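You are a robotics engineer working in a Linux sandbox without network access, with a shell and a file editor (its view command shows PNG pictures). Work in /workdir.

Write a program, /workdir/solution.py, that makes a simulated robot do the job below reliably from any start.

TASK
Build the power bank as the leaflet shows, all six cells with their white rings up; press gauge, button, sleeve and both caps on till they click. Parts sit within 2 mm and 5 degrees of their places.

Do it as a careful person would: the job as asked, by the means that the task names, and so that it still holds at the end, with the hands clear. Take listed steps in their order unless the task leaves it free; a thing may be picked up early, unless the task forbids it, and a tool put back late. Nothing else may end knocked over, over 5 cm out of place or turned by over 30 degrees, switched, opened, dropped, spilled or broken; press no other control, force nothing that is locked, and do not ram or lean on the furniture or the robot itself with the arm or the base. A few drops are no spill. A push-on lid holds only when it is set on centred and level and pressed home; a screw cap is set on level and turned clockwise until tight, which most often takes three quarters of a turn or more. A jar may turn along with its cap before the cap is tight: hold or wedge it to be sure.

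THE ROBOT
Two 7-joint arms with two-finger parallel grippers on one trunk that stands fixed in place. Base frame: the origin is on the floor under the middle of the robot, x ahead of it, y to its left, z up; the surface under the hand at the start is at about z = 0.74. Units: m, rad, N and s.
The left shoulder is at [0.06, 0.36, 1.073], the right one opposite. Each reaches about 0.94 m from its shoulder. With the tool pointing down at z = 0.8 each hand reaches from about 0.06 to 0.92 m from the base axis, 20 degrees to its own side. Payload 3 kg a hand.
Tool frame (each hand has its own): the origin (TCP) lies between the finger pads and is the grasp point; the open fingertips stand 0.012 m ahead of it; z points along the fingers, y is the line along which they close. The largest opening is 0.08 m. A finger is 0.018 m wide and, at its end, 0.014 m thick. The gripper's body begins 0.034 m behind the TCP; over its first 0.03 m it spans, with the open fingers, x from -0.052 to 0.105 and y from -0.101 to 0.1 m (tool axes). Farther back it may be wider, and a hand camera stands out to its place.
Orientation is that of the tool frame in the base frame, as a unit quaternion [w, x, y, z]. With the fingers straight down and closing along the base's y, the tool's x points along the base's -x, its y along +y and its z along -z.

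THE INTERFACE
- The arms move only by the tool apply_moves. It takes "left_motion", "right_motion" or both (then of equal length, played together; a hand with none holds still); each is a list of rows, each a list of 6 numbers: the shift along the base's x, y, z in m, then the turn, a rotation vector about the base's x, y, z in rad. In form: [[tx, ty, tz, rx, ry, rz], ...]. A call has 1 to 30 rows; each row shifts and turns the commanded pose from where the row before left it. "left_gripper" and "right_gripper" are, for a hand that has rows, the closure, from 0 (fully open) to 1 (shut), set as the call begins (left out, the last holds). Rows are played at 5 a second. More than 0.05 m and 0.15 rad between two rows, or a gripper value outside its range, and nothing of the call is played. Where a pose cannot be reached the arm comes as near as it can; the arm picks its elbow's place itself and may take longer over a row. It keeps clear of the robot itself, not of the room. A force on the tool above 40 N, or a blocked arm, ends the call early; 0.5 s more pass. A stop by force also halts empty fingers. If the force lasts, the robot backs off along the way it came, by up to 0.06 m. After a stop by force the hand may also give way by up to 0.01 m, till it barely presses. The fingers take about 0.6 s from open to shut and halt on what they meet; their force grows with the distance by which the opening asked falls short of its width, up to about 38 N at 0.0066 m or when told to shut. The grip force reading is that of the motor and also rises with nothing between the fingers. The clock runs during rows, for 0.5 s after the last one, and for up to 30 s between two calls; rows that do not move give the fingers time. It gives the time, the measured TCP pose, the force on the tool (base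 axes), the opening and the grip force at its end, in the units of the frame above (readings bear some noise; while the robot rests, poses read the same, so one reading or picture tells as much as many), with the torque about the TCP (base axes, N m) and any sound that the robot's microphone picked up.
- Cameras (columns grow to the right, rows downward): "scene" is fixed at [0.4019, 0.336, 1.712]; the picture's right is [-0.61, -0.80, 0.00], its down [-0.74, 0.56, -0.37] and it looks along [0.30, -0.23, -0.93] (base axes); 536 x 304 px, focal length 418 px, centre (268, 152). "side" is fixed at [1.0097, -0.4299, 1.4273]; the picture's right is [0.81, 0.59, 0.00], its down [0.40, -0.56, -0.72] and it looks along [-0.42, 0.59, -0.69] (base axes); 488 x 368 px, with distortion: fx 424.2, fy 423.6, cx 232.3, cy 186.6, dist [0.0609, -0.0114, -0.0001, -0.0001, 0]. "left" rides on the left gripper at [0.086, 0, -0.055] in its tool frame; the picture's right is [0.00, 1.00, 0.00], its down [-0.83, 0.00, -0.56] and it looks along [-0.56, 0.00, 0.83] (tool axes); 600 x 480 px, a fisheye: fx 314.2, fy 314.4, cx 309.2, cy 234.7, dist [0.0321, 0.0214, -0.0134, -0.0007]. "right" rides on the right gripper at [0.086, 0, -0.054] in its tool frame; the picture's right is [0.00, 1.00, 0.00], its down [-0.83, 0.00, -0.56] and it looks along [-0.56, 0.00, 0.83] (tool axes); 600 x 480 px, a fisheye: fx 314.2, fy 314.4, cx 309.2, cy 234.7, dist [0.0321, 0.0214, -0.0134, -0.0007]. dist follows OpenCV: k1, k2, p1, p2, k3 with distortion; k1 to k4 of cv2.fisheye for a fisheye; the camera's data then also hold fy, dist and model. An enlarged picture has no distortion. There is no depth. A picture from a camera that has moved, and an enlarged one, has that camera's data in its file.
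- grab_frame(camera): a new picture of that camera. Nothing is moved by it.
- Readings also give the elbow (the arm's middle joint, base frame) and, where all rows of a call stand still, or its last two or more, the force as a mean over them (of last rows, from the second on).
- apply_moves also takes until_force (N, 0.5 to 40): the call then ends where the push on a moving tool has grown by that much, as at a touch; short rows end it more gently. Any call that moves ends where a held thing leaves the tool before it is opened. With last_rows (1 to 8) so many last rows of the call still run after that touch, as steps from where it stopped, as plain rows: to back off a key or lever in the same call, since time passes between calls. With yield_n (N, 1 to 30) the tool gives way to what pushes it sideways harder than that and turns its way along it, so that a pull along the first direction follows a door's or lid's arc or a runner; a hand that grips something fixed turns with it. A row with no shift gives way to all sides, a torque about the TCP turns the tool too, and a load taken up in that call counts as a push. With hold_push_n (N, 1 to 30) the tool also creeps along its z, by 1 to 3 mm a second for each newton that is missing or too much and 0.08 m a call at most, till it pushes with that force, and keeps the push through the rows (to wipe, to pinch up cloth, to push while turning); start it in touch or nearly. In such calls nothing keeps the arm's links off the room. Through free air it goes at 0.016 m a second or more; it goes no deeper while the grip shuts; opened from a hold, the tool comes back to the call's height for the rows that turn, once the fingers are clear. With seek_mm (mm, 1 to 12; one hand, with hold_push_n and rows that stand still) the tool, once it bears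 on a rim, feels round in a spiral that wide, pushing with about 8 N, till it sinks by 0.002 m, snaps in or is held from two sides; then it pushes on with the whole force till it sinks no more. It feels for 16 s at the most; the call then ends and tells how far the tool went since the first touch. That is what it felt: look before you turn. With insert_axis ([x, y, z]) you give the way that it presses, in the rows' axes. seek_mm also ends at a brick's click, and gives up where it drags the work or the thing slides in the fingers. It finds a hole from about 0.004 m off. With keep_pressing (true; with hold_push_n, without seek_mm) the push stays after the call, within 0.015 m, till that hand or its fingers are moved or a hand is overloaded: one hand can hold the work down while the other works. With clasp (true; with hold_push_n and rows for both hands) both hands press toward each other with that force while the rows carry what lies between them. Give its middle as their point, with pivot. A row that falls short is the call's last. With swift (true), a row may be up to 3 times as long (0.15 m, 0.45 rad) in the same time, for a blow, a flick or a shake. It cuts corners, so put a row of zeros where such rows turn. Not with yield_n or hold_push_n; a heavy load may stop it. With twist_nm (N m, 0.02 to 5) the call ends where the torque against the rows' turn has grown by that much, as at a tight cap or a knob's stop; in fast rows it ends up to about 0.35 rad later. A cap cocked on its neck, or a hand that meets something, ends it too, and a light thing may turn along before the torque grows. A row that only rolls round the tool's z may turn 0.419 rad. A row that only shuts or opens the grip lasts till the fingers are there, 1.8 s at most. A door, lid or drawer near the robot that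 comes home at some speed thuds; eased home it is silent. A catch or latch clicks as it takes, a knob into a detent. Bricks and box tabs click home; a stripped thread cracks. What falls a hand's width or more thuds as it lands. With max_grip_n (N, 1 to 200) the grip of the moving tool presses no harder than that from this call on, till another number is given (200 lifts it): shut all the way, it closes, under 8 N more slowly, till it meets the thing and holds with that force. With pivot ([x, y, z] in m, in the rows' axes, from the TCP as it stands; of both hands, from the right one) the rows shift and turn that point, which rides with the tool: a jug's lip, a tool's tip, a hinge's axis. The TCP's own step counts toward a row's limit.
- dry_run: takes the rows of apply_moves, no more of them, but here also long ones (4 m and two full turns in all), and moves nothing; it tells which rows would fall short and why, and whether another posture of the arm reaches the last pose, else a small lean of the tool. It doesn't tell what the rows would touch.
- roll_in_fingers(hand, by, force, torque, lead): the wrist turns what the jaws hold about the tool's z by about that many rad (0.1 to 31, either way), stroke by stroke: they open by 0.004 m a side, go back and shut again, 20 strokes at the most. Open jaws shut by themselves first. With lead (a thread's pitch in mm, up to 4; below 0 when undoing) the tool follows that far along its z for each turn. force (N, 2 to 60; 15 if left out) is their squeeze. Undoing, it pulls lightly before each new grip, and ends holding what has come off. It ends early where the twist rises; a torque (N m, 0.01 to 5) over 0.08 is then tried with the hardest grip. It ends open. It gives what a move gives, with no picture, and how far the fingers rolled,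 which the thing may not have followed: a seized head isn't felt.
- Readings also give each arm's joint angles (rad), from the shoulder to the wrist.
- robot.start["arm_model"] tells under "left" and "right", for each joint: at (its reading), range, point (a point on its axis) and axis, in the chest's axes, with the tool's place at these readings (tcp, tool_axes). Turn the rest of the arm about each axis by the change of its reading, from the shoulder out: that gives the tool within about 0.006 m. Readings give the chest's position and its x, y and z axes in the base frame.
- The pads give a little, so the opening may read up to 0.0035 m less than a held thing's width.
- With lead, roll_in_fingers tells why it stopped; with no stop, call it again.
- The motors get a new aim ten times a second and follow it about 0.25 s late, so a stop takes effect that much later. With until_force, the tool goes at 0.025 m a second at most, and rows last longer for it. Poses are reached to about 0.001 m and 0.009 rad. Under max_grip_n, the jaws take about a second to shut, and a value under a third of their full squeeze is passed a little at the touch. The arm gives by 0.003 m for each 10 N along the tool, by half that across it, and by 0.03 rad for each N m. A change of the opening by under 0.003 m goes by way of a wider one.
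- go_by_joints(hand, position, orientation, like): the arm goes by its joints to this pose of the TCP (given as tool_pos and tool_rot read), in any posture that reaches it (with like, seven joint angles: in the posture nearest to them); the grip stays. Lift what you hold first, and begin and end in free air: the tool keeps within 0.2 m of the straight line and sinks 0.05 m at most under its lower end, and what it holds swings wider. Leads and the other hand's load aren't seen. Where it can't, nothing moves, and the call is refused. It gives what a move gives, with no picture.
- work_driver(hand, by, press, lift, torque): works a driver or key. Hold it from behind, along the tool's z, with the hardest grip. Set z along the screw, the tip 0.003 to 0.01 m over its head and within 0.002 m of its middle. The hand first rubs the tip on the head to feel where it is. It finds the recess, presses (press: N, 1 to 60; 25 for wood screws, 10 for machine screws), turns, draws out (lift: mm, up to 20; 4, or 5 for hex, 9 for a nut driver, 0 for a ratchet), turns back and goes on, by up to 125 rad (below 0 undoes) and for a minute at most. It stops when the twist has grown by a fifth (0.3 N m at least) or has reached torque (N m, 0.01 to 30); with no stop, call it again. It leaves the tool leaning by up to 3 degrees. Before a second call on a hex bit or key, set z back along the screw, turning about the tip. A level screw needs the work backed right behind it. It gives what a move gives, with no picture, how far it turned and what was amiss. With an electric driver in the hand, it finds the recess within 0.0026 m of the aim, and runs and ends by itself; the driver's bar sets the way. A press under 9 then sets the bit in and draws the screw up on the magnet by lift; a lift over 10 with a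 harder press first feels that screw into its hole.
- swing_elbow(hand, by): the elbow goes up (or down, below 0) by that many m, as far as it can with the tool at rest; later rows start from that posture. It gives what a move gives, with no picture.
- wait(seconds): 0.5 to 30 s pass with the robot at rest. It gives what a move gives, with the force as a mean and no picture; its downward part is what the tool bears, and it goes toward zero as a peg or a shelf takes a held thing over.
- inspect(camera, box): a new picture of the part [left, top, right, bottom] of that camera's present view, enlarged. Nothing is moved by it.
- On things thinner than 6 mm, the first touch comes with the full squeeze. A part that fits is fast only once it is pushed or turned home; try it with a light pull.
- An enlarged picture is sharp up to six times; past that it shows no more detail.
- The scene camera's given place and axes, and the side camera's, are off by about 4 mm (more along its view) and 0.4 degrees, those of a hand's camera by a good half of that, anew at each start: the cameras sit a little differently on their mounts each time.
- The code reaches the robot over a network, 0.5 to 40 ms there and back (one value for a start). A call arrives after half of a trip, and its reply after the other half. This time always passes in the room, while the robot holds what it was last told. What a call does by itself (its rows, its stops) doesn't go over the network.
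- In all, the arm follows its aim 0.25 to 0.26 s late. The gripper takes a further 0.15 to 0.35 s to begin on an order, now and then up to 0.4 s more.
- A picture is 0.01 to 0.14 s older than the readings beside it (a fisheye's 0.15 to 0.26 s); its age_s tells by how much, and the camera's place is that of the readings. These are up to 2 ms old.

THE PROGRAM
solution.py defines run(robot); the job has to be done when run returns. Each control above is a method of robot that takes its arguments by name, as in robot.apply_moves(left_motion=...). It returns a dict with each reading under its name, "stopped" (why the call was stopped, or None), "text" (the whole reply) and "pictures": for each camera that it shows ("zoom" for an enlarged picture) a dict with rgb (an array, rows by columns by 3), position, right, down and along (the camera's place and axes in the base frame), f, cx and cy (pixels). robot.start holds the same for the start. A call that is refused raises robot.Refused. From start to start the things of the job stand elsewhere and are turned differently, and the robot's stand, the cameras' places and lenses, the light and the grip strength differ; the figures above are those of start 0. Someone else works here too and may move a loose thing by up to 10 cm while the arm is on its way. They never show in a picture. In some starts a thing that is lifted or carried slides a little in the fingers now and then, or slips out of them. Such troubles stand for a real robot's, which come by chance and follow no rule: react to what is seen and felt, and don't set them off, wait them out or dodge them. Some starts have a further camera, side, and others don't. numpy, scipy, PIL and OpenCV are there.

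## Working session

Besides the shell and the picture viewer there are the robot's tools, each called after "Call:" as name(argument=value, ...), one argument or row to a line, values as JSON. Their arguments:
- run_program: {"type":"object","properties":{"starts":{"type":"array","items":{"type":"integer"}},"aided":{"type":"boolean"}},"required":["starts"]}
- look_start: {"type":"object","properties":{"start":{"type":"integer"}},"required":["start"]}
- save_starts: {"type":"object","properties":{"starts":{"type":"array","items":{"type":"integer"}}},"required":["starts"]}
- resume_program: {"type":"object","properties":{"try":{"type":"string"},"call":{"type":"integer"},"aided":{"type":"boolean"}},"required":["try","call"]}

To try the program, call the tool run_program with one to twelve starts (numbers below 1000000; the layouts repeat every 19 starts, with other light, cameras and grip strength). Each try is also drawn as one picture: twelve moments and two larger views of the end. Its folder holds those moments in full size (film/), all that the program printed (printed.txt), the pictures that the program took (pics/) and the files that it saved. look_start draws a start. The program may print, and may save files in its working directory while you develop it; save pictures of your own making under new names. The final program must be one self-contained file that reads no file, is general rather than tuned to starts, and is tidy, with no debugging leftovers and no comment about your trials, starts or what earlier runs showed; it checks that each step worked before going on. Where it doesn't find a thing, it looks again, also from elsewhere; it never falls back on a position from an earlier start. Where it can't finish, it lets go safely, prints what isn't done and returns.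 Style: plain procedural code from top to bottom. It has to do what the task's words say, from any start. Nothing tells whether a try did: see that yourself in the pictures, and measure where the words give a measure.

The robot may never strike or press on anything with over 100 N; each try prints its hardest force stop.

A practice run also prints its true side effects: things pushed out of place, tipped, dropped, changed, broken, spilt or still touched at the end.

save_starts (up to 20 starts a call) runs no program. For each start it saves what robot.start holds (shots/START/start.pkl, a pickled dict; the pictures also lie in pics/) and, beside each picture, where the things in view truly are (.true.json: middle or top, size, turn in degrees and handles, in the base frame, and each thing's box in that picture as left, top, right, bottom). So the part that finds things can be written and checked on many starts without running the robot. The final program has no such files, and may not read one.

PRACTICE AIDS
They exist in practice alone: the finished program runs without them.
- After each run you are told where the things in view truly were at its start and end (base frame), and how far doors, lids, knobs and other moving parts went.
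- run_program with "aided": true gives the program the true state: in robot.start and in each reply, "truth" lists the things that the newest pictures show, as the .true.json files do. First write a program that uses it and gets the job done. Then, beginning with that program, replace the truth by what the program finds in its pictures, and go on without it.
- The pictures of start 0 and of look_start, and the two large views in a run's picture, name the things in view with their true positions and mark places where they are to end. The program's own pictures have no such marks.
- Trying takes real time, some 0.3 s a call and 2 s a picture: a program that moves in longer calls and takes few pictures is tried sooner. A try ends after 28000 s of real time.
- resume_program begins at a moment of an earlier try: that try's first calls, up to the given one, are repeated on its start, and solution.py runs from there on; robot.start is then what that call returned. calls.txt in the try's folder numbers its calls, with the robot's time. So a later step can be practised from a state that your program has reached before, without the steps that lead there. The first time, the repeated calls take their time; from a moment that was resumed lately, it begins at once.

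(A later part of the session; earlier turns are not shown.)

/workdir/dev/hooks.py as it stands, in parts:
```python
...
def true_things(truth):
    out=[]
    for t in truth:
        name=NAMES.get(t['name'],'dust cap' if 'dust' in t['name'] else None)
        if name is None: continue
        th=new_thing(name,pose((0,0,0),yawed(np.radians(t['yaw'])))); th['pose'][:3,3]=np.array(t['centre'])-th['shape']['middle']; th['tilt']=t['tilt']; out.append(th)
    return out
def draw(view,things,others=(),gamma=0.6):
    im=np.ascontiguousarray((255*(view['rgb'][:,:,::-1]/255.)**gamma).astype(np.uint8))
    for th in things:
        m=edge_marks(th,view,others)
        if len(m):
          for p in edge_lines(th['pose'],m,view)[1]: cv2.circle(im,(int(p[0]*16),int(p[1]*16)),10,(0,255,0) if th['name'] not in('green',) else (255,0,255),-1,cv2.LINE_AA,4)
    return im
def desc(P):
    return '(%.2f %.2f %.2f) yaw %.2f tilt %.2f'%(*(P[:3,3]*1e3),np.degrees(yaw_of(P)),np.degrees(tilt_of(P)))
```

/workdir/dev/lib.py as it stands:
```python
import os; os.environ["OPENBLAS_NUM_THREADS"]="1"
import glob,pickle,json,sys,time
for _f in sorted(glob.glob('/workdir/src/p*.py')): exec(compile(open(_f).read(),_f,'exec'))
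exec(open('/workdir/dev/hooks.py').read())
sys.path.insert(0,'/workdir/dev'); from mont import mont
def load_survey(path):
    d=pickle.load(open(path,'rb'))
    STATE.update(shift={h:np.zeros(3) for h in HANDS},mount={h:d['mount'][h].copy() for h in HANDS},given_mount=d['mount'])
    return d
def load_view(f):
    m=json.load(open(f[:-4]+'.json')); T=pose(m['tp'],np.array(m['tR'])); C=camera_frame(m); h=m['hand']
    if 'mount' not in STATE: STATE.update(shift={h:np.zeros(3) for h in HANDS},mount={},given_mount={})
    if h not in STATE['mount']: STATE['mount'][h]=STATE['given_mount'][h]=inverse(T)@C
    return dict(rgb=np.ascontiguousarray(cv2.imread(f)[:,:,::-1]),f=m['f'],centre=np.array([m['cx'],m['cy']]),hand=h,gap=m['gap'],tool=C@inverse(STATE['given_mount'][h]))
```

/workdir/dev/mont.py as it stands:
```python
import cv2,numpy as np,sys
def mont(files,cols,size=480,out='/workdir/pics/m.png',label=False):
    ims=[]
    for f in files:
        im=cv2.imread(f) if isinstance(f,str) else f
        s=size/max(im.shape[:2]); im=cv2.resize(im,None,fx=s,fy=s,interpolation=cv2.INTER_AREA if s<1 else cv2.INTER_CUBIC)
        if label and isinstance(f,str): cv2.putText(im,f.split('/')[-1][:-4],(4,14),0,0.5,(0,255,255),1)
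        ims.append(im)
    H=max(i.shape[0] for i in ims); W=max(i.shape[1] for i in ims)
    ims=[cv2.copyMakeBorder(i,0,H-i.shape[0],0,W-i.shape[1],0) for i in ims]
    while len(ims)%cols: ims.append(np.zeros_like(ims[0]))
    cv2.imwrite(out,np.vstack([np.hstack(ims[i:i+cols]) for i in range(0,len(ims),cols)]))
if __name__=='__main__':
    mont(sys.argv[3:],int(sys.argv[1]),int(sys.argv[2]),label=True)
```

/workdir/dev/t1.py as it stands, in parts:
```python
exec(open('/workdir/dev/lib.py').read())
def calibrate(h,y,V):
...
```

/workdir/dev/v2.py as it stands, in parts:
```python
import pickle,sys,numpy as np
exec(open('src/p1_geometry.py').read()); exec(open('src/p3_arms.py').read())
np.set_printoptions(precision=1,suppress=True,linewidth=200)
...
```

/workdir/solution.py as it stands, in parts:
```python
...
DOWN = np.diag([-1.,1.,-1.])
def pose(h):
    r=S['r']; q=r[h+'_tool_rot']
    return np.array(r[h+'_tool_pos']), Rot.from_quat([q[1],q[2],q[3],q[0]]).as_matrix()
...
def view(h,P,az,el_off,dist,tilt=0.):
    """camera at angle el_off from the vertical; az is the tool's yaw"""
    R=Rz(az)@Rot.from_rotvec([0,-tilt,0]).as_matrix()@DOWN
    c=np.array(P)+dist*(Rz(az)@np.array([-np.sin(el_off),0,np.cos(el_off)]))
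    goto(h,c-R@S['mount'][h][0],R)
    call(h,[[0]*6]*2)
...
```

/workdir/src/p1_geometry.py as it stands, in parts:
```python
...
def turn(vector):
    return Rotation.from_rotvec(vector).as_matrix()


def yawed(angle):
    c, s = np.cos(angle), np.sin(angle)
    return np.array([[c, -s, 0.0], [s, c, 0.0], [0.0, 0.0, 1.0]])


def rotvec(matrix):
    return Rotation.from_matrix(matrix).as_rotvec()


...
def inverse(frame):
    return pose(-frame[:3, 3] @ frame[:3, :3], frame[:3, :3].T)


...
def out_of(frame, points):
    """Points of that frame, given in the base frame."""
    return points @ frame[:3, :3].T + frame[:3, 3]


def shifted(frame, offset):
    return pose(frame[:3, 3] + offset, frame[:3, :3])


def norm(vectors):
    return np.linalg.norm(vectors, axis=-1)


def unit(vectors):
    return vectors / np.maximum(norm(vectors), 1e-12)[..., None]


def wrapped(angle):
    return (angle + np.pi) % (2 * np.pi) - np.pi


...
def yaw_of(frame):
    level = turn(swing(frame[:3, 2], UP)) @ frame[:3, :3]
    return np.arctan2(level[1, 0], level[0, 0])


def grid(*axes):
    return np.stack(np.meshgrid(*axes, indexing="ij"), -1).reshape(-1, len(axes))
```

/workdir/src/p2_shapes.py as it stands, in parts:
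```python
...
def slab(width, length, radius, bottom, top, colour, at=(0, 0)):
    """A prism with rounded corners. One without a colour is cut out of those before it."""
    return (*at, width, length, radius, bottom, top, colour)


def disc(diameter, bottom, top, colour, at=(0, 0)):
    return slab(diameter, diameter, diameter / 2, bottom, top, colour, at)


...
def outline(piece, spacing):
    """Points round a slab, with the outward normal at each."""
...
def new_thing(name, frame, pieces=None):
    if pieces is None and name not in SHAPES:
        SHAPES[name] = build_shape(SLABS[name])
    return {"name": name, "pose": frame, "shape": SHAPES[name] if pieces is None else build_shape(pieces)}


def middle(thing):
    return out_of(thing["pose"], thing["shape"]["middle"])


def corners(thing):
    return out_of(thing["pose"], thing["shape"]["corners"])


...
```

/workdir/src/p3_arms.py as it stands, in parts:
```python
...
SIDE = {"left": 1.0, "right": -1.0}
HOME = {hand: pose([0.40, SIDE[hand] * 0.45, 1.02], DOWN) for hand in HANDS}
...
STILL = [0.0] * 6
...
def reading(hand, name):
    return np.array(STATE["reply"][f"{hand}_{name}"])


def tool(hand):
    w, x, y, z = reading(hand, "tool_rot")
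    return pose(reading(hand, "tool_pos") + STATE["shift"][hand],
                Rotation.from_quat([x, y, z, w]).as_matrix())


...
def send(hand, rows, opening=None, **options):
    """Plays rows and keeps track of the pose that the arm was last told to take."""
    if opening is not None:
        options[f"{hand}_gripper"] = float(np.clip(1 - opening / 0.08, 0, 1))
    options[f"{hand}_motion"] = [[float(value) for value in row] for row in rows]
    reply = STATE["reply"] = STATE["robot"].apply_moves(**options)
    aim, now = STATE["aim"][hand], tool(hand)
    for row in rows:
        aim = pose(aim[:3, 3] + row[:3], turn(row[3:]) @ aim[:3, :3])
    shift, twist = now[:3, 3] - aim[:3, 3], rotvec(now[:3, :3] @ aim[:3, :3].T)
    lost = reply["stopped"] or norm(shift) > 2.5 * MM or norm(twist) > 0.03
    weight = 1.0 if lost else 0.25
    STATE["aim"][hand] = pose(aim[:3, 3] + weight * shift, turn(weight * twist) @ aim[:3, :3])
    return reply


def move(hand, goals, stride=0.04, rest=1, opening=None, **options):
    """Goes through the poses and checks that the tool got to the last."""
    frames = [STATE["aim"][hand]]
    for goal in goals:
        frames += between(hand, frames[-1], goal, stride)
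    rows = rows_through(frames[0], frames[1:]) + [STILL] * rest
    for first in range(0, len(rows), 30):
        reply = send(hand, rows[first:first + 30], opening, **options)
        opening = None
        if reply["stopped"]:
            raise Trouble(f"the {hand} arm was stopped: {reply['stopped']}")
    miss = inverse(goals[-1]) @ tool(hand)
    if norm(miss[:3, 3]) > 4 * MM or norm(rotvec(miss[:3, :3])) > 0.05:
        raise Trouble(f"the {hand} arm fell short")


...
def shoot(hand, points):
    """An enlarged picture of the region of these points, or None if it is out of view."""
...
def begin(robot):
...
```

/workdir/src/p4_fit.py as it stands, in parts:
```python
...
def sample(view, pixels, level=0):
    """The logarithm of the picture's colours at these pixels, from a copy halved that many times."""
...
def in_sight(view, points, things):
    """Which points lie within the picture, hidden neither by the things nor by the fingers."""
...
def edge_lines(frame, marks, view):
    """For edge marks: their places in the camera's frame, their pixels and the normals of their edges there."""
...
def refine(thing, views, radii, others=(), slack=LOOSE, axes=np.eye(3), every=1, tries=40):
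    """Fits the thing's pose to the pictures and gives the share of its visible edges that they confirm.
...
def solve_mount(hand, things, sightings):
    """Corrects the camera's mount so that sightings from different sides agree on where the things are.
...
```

View /workdir/pics/m.png

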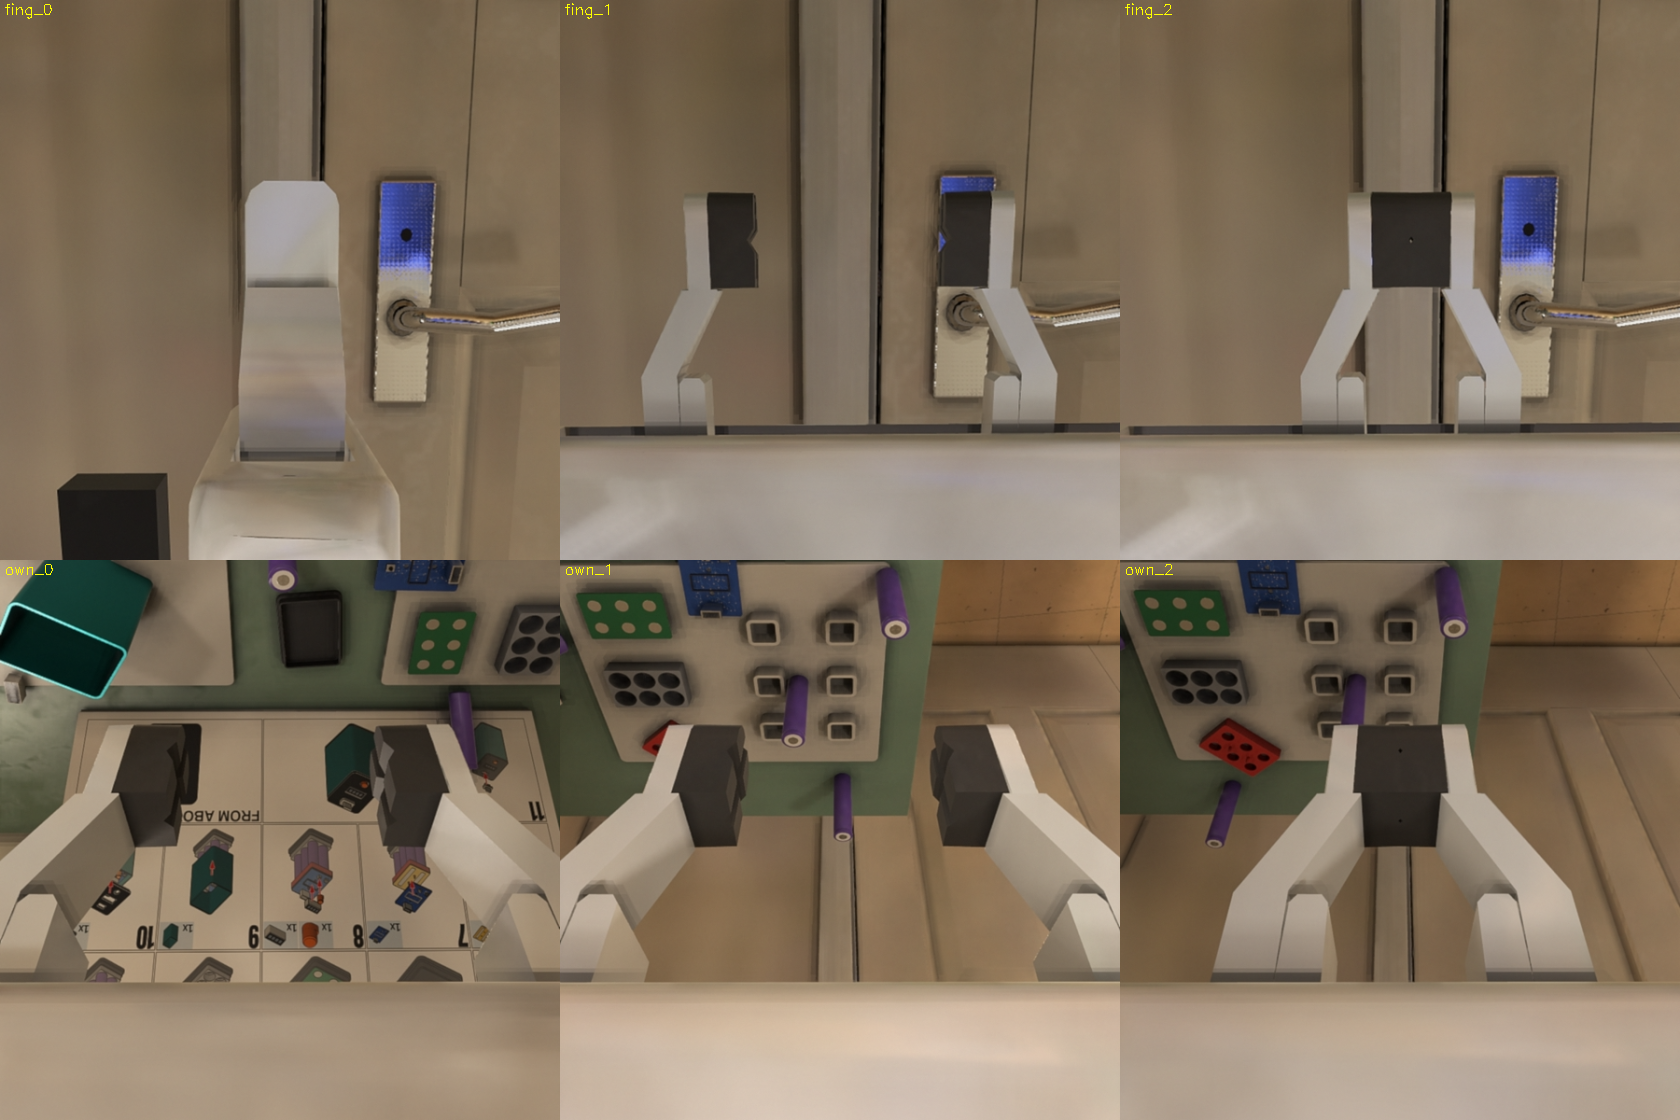

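```bash
cd /workdir && python3 - <<'E'
s=open('src/p3_arms.py').read()
s=s.replace('''    lost = reply["stopped"] or norm(shift) > 2.5 * MM or norm(twist) > 0.03
    weight = 1.0 if lost else 0.25
''','''    lost = reply["stopped"] or norm(shift) > 5 * MM or norm(twist) > 0.04
    weight = 1.0 if lost else 0.25
''').replace("norm(miss[:3, 3]) > 4 * MM","norm(miss[:3, 3]) > 6 * MM")
open('src/p3_arms.py','w').write(s)
E
cat > dev/x1.py <<'E'

LOG=[]
def log(*a):
    with open('log.txt','a') as f: print(*a,file=f)
def save(tag,view,things=(),others=()):
    n=len(LOG); LOG.append(tag)
    cv2.imwrite('%02d_%s.png'%(n,tag),draw(view,things,others)[:,:,::1])
    pickle.dump(dict(view={k:v for k,v in view.items() if k!='pyramid'},mount=STATE['mount'],given=STATE['given_mount'],poses=[(t['name'],t['pose']) for t in things]),open('%02d_%s.pkl'%(n,tag),'wb'))
def station(hand,camera,yaw,lean=(0,0,0)):
    R=turn(lean)@yawed(yaw)@DOWN
    return pose(np.array(camera)-R@STATE['mount'][hand][:3,3],R)
def peek(h,th,yaw,off=0.45,d=0.2,lean=0,grow=6*MM):
    move(h,[station(h,middle(th)+d*yawed(yaw)@[-np.sin(off),0,np.cos(off)],yaw,yawed(yaw)@[0,lean,0])],rest=2)
    return snap(h,th,grow)
def snap(h,th,grow=6*MM):
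    c=corners(th); return shoot(h,c+grow*unit(c-middle(th)))
def calib(h,y):
    V=[peek(h,y,yaw-0.4*SIDE[h],off,d,lean) for yaw,lean,off,d in [(-1.2,0,0.45,0.2),(0,0.35,0.25,0.24),(0,-0.35,0.65,0.21),(1.2,0,0.45,0.2)]]
    for rad in ([8,5,2.5,1.2],[1.5,0.7,0.5]):
        S=[];sc=[]
        for v in V:
            c=dict(y); sc.append(refine(c,[v],rad)); S.append((0,v,c))
        r=solve_mount(h,[y],S)
    log('cal',sc,norm(r.reshape(-1,6)),desc(y['pose']))
def measure(h,th,others=(),yaws=(-0.9,0.5),rad=(4,2,1,.5)):
    V=[peek(h,th,y,0.5,0.19) for y in yaws]
    sc=refine(th,V,rad,others); log('measure',th['name'],'%.2f'%sc,desc(th['pose'])); save(th['name'],V[-1],[th],others); return V
def state(h,tag=''):
    r=STATE['reply']; log(tag,desc(tool(h)@pose((0,0,0),DOWN)),'F',reading(h,'contact_force'),'T',reading(h,'torque'),'gap',r[h+'_finger_gap'],r[h+'_finger_force'],'t',r['time'],'stop',r['stopped'],'|',[l for l in r['text'].split('\n') if not l.startswith(('left_','right_','time','chest','truth'))])
def settle(h,goal,tol=(.25,.25,.3),ytol=0.006,n=12):
    for k in range(n):
        now=tool(h); e=goal[:3,3]-now[:3,3]; w=rotvec(goal[:3,:3]@now[:3,:3].T)
        if (np.abs(e)<np.array(tol)*MM).all() and abs(w[2])<ytol: break
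        send(h,[np.r_[e,w]*0.6,STILL])
    log('settle',k,e*1e3,w*1e3)
def grip_pose(x,y,tip,yaw):
    return pose([x*MM,y*MM,(tip+12)*MM],yawed(yaw)@DOWN)
def nearest_yaw(P,G,sym,want):
    c=[P@pose((0,0,0),yawed(k*2*np.pi/sym))@G for k in range(sym)]
    return min(c,key=lambda T:abs(wrapped(yaw_of(T@pose((0,0,0),DOWN))-want)))
def pick(h,th,G,width,want=-0.3,sym=2,force=None):
    T=nearest_yaw(th['pose'],G,sym,want)
    move(h,[shifted(T,[0,0,.09])],opening=width+12*MM); move(h,[shifted(T,[0,0,.004])]); 
    settle(h,T,(.7,.7,.3),0.01); state(h,'before grip')
    grip=inverse(tool(h))@th['pose']
    send(h,[STILL]*6,opening=0,max_grip_n=force or 200); state(h,'gripped')
    move(h,[shifted(T,[0,0,.02])],stride=.01,rest=2); state(h,'lifted')
    grip[1,3]=0; th['pose']=tool(h)@grip
    v=snap(h,th); sc=refine(th,[v],(2,1,.5,.4),slack=[2*MM,.3*MM,.5*MM,.02,.1,.03],axes=tool(h)[:3,:3]); save('held',v,[th])
    g2=inverse(v['tool'])@th['pose']; log('held %.2f'%sc,grip[:3,3]*1e3,g2[:3,3]*1e3,rotvec(g2[:3,:3]@grip[:3,:3].T)*1e3)
    move(h,[shifted(T,[0,0,.11])])
    return g2
def keep(W):
    pickle.dump(dict(mount=STATE['mount'],given=STATE['given_mount'],W=W),open('state.pkl','wb'))
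E
cat > dev/e7.py <<'E'
def run(robot):
    begin(robot); h='left'; W=true_things(robot.start['truth']); T={t['name']:t for t in W}
    for k in HANDS: move(k,[HOME[k]])
    calib(h,T['green']); measure(h,T['foot']); measure(h,T['grey']); measure(h,T['green'])
    g=pick(h,T['green'],grip_pose(0,0,-0.5,np.pi/2),44*MM)
    goal=nearest_yaw(T['foot']['pose']@pose([0,0,10.6*MM]),inverse(g),2,-0.3)
    move(h,[shifted(goal,[0,0,.1]),shifted(goal,[0,0,.01])],rest=2)
    T['green']['pose']=tool(h)@g; v=snap(h,T['foot'],12*MM); f=dict(T['foot'])
    sc=refine(f,[v],(1.5,.7,.5),[T['green']],slack=[1*MM,1*MM,.1*MM,.003,.003,.02]); log('foot again',sc,desc(f['pose'])); save('hover',v,[f,T['green']],[f,T['green']])
    T['foot']['pose']=f['pose']
    keep(dict(g=g,poses=[(t['name'],t['pose']) for t in W]))
    goal=nearest_yaw(T['foot']['pose']@pose([0,0,10.6*MM]),inverse(g),2,-0.3)
    settle(h,goal,(.2,.2,.6)); state(h,'at'); v=snap(h,T['foot']); save('at',v)
    send(h,[STILL]*5,opening=52*MM); state(h,'open'); v=snap(h,T['foot']); save('open',v)
    move(h,[shifted(goal,[0,0,.1])],opening=.08)
    T['green']['pose']=T['foot']['pose']@pose([0,0,2*MM]); measure(h,T['green'],[T['foot']]); measure(h,T['foot'],[T['green']])
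E
cat > build.sh <<'E'
#!/bin/sh
cd /workdir; cat src/p*.py "$@" > solution.py; python3 -m py_compile solution.py
E
chmod +x build.sh; ./build.sh dev/hooks.py dev/x1.py dev/e7.py
```

```text
(no output)
```

Call:
run_program(
  starts=[2],
  aided=true,
)

```text
start 2: the program ran to its end; ended at 80 s after 59 calls; force stops 0; side effects: none; picture: runs/009_start2/film.png
truly, at the start (base frame, m): case foot middle [0.779, 0.15, 0.745], turned -85.0 degrees; green contact board middle [0.785, 0.255, 0.755], turned -90.0 degrees; grey cell spacer middle [0.785, 0.332, 0.751], turned -90.0 degrees; red cell spacer middle [0.771, 0.42, 0.753], turned -137.0 degrees; round cell middle [0.693, 0.125, 0.772], turned -117.0 degrees; round cell middle [0.616, 0.478, 0.772], turned 15.0 degrees; round cell middle [0.87, 0.287, 0.77], turned -89.0 degrees; round cell middle [0.583, 0.226, 0.777], turned -101.0 degrees; round cell middle [0.795, 0.492, 0.772], turned 33.0 degrees; round cell middle [0.655, 0.334, 0.777], turned -95.0 degrees; yellow contact board middle [0.635, 0.045, 0.755], turned -90.0 degrees; blue power board middle [0.717, 0.229, 0.751], turned -1.0 degrees; charge gauge middle [0.838, -0.106, 0.75], turned 170.0 degrees; orange button middle [0.566, -0.016, 0.745], turned 91.0 degrees; case sleeve middle [0.734, -0.015, 0.785], turned -32.0 degrees; top cap middle [0.704, -0.201, 0.744], turned -78.0 degrees
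truly, at the end (base frame, m): case foot middle [0.779, 0.15, 0.745], turned -85.0 degrees; green contact board middle [0.779, 0.153, 0.748], turned -85.0 degrees; grey cell spacer middle [0.785, 0.332, 0.751], turned -90.0 degrees; red cell spacer middle [0.771, 0.42, 0.753], turned -137.0 degrees; round cell middle [0.693, 0.125, 0.772], turned -117.0 degrees; round cell middle [0.616, 0.478, 0.772], turned 15.0 degrees; round cell middle [0.87, 0.287, 0.77], turned -89.0 degrees; round cell middle [0.583, 0.226, 0.777], turned -101.0 degrees; round cell middle [0.795, 0.492, 0.772], turned 33.0 degrees; round cell middle [0.655, 0.334, 0.777], turned -95.0 degrees; yellow contact board middle [0.635, 0.045, 0.755], turned -90.0 degrees; blue power board middle [0.717, 0.229, 0.751], turned -1.0 degrees; charge gauge middle [0.838, -0.106, 0.75], turned 170.0 degrees; orange button middle [0.566, -0.016, 0.745], turned 91.0 degrees; case sleeve middle [0.734, -0.015, 0.785], turned -32.0 degrees; top cap middle [0.704, -0.201, 0.744], turned -78.0 degrees
```

```bash
cd /workdir && d=$(ls -d runs/*_start2 | tail -1); cat $d/log.txt; python3 dev/mont.py 3 600 $d/0[0-9]_*.png; tail -5 $d/calls.txt
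```

```text
cal [0.6322636604309082, 0.7007107138633728, 0.6333824992179871, 0.5959777235984802] [13.87  5.42 15.54 17.53] (785.38 253.60 753.91) yaw -89.87 tilt 0.26
measure foot 0.28 (778.93 150.35 743.06) yaw -85.07 tilt 2.92
measure grey 0.32 (783.93 330.49 747.73) yaw -89.91 tilt 1.34
measure green 0.47 (785.40 253.87 754.89) yaw -89.81 tilt 0.77
settle 5 [ 0.25  0.15 -0.21] [ 1.22  5.42 -4.7 ]
before grip (785.30 253.70 766.60) yaw 0.46 tilt 0.46 F [ 0.1 -0.5 -0.7] T [ 0.01 -0.04 -0.05] gap 0.056 0.1 t 46.5 stop None | ["left joints allow a turn about the tool's z of: [4.189, -2.094]"]
gripped (785.60 253.70 766.60) yaw 0.46 tilt 0.47 F [ 0.3  0.4 -0.1] T [0.   0.03 0.  ] gap 0.0423 33.7 t 48.6 stop None | ["left joints allow a turn about the tool's z of: [4.189, -2.094]"]
lifted (785.50 254.60 786.40) yaw 0.00 tilt 0.80 F [-0.6 -0.7  0. ] T [-0.03 -0.03  0.02] gap 0.0423 33.8 t 50.0 stop None | ["left joints allow a turn about the tool's z of: [4.189, -2.094]"]
held 0.50 [-0.19  0.   11.71] [-0.38 -2.33 11.76] [ -3.12 -12.45  -9.06]
foot again 0.2161271572113037 (779.41 149.18 743.09) yaw -86.79 tilt 2.89
settle 11 [-0.31 -0.13  0.3 ] [-0.97 -2.22  1.54]
at (779.30 153.00 765.10) yaw 3.33 tilt 3.10 F [ 0.6  0.6 -0.8] T [0.03 0.01 0.01] gap 0.0423 33.5 t 64.8 stop None | ["left joints allow a turn about the tool's z of: [4.363, -1.92]"]
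open (779.30 153.00 765.00) yaw 3.33 tilt 3.10 F [-0.8 -1.1 -0.5] T [-0.05 -0.01  0.  ] gap 0.0523 0.0 t 66.8 stop None | ["left joints allow a turn about the tool's z of: [4.363, -1.92]"]
measure green 0.62 (779.26 151.49 747.87) yaw -84.80 tilt 9.19
measure foot 0.36 (779.72 148.77 737.94) yaw -84.88 tilt 0.41
55 73.9 s inspect
56 77.0 s apply_moves
57 77.0 s inspect
58 80.0 s apply_moves
59 80.0 s inspect
```

View /workdir/pics/m.png

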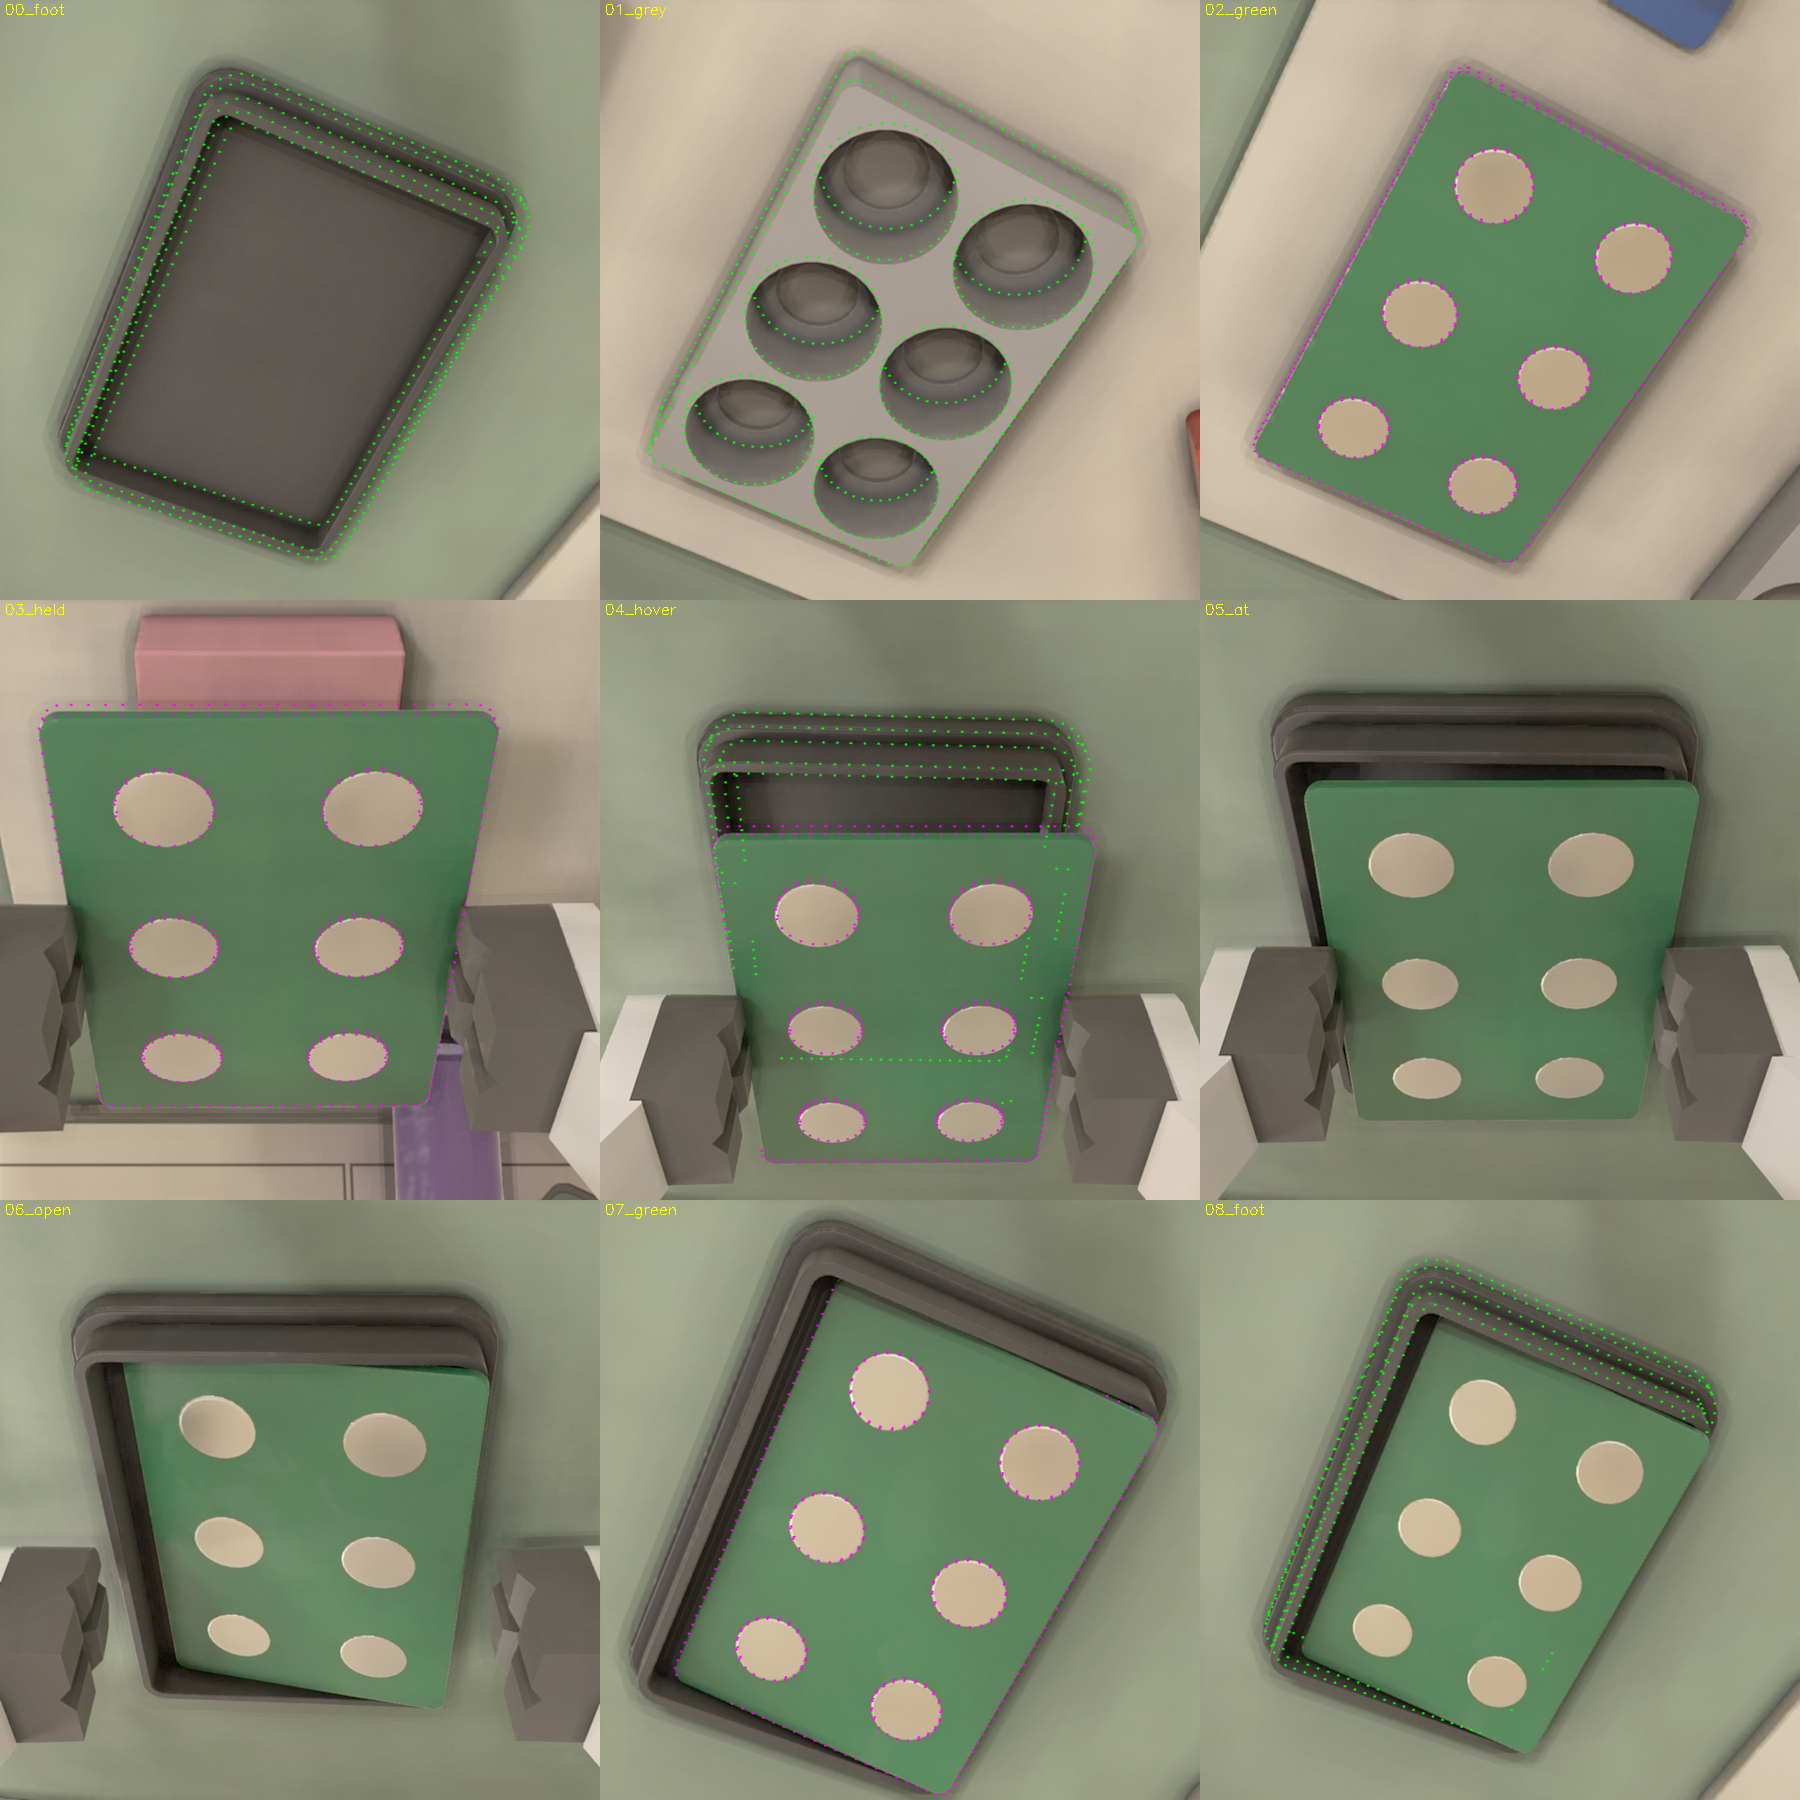

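```bash
cd /workdir && cat > dev/dims.py <<'E'
exec(open('/workdir/dev/lib.py').read())
def calibrate(h,y,V):
    for rad in ([8,5,2.5,1.2],[1.5,0.7,0.5]):
        S=[];sc=[]
        for v in V:
            c=dict(y); sc.append(refine(c,[v],rad)); S.append((0,v,c))
        r=solve_mount(h,[y],S)
    return np.array(sc),norm(r.reshape(-1,6))
def setup():
    d=load_survey('/workdir/runs/007_start2/survey.pkl'); W=true_things(d['truth']); Y=[t for t in W if t['name']=='yellow'][0]
    for h in HANDS: calibrate(h,dict(Y),[v for v in d['V'] if v.get('cal') and v['hand']==h])
    return {t['name']:t for t in W}
def views(tag): return [load_view(f) for f in sorted(glob.glob(f'/workdir/runs/003_start2/{tag}_?.png'))]
def rim_scan(th,V,pieces,z,rng=0.8,zr=1.2,others=(),round_=False):
    """best (dw, dl, dz) for the rims of these slabs at height z"""
    data=[]
    for v in V:
        for pc in pieces:
            p,n=outline(pc,0.5); P=np.c_[p,np.full(len(p),z)]*MM; N=np.c_[n,0*n[:,0]]
            sgn=1 if pc[7] else -1
            up=1 if z>=pc[6] or not pc[7] else 0.3
            ok=in_sight(v,out_of(th['pose'],P+.3*MM*(sgn*N+UP*up)),[th,*others])
            if ok.sum(): data.append((v,P[ok],N[ok]))
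    D=grid(np.arange(-rng,rng+.01,.05),np.arange(-rng,rng+.01,.05),np.arange(-zr,zr+.01,.05))
    if round_: D=D[np.abs(D[:,0]-D[:,1])<1e-6]
    tot=np.zeros(len(D)); cnt=0
    for v,P,N in data:
        m=np.stack([P,np.c_[-N[:,1],N[:,0],N[:,2]]],1); loc,px,nr=edge_lines(th['pose'],m,v)
        J=np.stack([((edge_lines(th['pose'],m+np.stack([e*1e-4,0*e],1),v)[1]-px)*nr).sum(1)*10 for e in (N*[1,0,0],N*[0,1,0],0*N+UP)],1)
        s=np.arange(-40,40.01,.25); pr=sample(v,px[:,None]+s[:,None]*nr[:,None]); sl=np.sqrt(np.minimum(norm((pr[:,4:]-pr[:,:-4])@EDGE_MIX),.5))
        for i in range(0,len(P),50):
            b=np.clip((D@J[i:i+50].T+39.5)*4+.5,0,sl.shape[1]-1).astype(int); tot+=sl[np.arange(i,min(i+50,len(P))),b].sum(1)
        cnt+=len(P)
    if not cnt: return 'unseen'
    k=tot.argmax(); pc=pieces[0]
    return '%.2f x %.2f z %.2f (q %.2f, n %d)'%(pc[2]+2*D[k,0],pc[3]+2*D[k,1],z+D[k,2],tot[k]/cnt,cnt)
def report(th,V,pieces,**k):
    groups={}
    for pc in pieces: groups.setdefault(pc[2:],[]).append(pc)
    for key,g in groups.items():
        for z in key[3:5]: print('  ',key,z,'->',rim_scan(th,V,g,z,round_=key[0]==key[1],**k))
E
cat > dev/t2.py <<'E'
exec(open('/workdir/dev/dims.py').read())
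T=setup()
SL=dict(SLABS)
SL['green']=[slab(44,65,2.2,0,1.6,'green')]+[disc(10,1.5,1.6,'metal',at) for at in CELL_PLACES]
SL['grey']=[slab(44,65,2.2,0,11.6,'grey')]+[disc(18.75,1.6,11.6,None,at) for at in CELL_PLACES]+[disc(12,0,1.6,None,at) for at in CELL_PLACES]
ims=[]
for n in ('yellow','green','grey','foot','red'):
    th=new_thing(n,T[n]['pose'],SL[n]); V=views(n)
    sc=refine(th,V,(3,1.5,.7,.4),slack=[3*MM,3*MM,1*MM,.01,.01,.03],tries=100); print(n,V[0]['hand'],'%.2f'%sc,desc(th['pose']))
    report(th,V,SL[n]); 
    if n in('grey','foot'): ims+=[draw(v,[th]) for v in V[:3]]
mont(ims,3,600)
E
time python3 dev/t2.py
```

```text
yellow left 0.49 (634.95 44.18 754.22) yaw -89.99 tilt 0.42
   (43, 64, 2.2, 0, 1.2, 'yellow') 0 -> 43.30 x 64.10 z 0.15 (q 0.48, n 1090)
   (43, 64, 2.2, 0, 1.2, 'yellow') 1.2 -> 43.20 x 64.60 z 0.85 (q 0.44, n 1680)
   (8, 54, 0, 1, 1.2, 'metal') 1 -> 8.10 x 54.10 z 1.05 (q 0.45, n 1984)
   (8, 54, 0, 1, 1.2, 'metal') 1.2 -> 8.10 x 54.30 z 1.05 (q 0.45, n 1984)
   (3.8, 3.8, 1.9, 0, 1.2, None) 0 -> 3.40 x 3.40 z 0.80 (q 0.51, n 135)
   (3.8, 3.8, 1.9, 0, 1.2, None) 1.2 -> 3.40 x 3.40 z 1.00 (q 0.51, n 192)
green left 0.44 (785.39 254.16 753.81) yaw -89.66 tilt 0.48
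   (44, 65, 2.2, 0, 1.6, 'green') 0 -> 43.90 x 64.70 z 0.20 (q 0.38, n 1106)
   (44, 65, 2.2, 0, 1.6, 'green') 1.6 -> 43.70 x 64.90 z 1.20 (q 0.37, n 1712)
   (10, 10, 5.0, 1.5, 1.6, 'metal') 1.5 -> 10.20 x 10.20 z 1.65 (q 0.51, n 1536)
   (10, 10, 5.0, 1.5, 1.6, 'metal') 1.6 -> 10.20 x 10.20 z 1.60 (q 0.51, n 1536)
grey left 0.32 (785.03 330.82 745.06) yaw -89.81 tilt 0.41
   (44, 65, 2.2, 0, 11.6, 'grey') 0 -> 45.00 x 64.80 z 1.20 (q 0.28, n 613)
   (44, 65, 2.2, 0, 11.6, 'grey') 11.6 -> 44.00 x 65.20 z 11.55 (q 0.25, n 1712)
   (18.75, 18.75, 9.375, 1.6, 11.6, None) 1.6 -> 18.55 x 18.55 z 2.80 (q 0.32, n 1362)
   (18.75, 18.75, 9.375, 1.6, 11.6, None) 11.6 -> 18.55 x 18.55 z 11.60 (q 0.41, n 2880)
   (12, 12, 6.0, 0, 1.6, None) 0 -> 11.90 x 11.90 z 0.45 (q 0.26, n 1075)
   (12, 12, 6.0, 0, 1.6, None) 1.6 -> 11.90 x 11.90 z 1.45 (q 0.26, n 1192)
foot left 0.35 (779.69 148.99 740.40) yaw -84.98 tilt 0.34
   (52.2, 73.2, 6, 0, 4, 'black') 0 -> 52.70 x 73.20 z 0.45 (q 0.34, n 815)
   (52.2, 73.2, 6, 0, 4, 'black') 4 -> 51.30 x 73.00 z 4.45 (q 0.31, n 1450)
   (48, 69, 4, 4, 9.6, 'black') 4 -> 49.50 x 69.00 z 2.80 (q 0.33, n 716)
   (48, 69, 4, 4, 9.6, 'black') 9.6 -> 47.80 x 69.10 z 9.60 (q 0.33, n 1824)
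   (44.7, 65.7, 2.3, 2, 9.6, None) 2 -> 45.00 x 65.40 z 3.05 (q 0.35, n 1260)
   (44.7, 65.7, 2.3, 2, 9.6, None) 9.6 -> 44.80 x 65.70 z 9.60 (q 0.39, n 1744)
red left 0.46 (771.30 419.05 744.86) yaw -136.29 tilt 0.52
   (44, 65, 2.2, 0, 9.6, 'red') 0 -> 44.10 x 65.20 z 0.35 (q 0.52, n 699)
   (44, 65, 2.2, 0, 9.6, 'red') 9.6 -> 44.10 x 65.00 z 9.65 (q 0.49, n 1712)
   (11.75, 11.75, 5.875, 0, 9.6, None) 0 -> 13.35 x 13.35 z 1.20 (q 0.26, n 695)
   (11.75, 11.75, 5.875, 0, 9.6, None) 9.6 -> 11.45 x 11.45 z 9.15 (q 0.51, n 1824)
   (3, 3, 1.5, 9.6, 16, 'red') 9.6 -> 2.80 x 2.80 z 9.70 (q 0.35, n 107)
   (3, 3, 1.5, 9.6, 16, 'red') 16 -> 1.40 x 1.40 z 16.45 (q 0.27, n 160)
real	0m30.056s
user	0m27.449s
sys	0m2.752s
```

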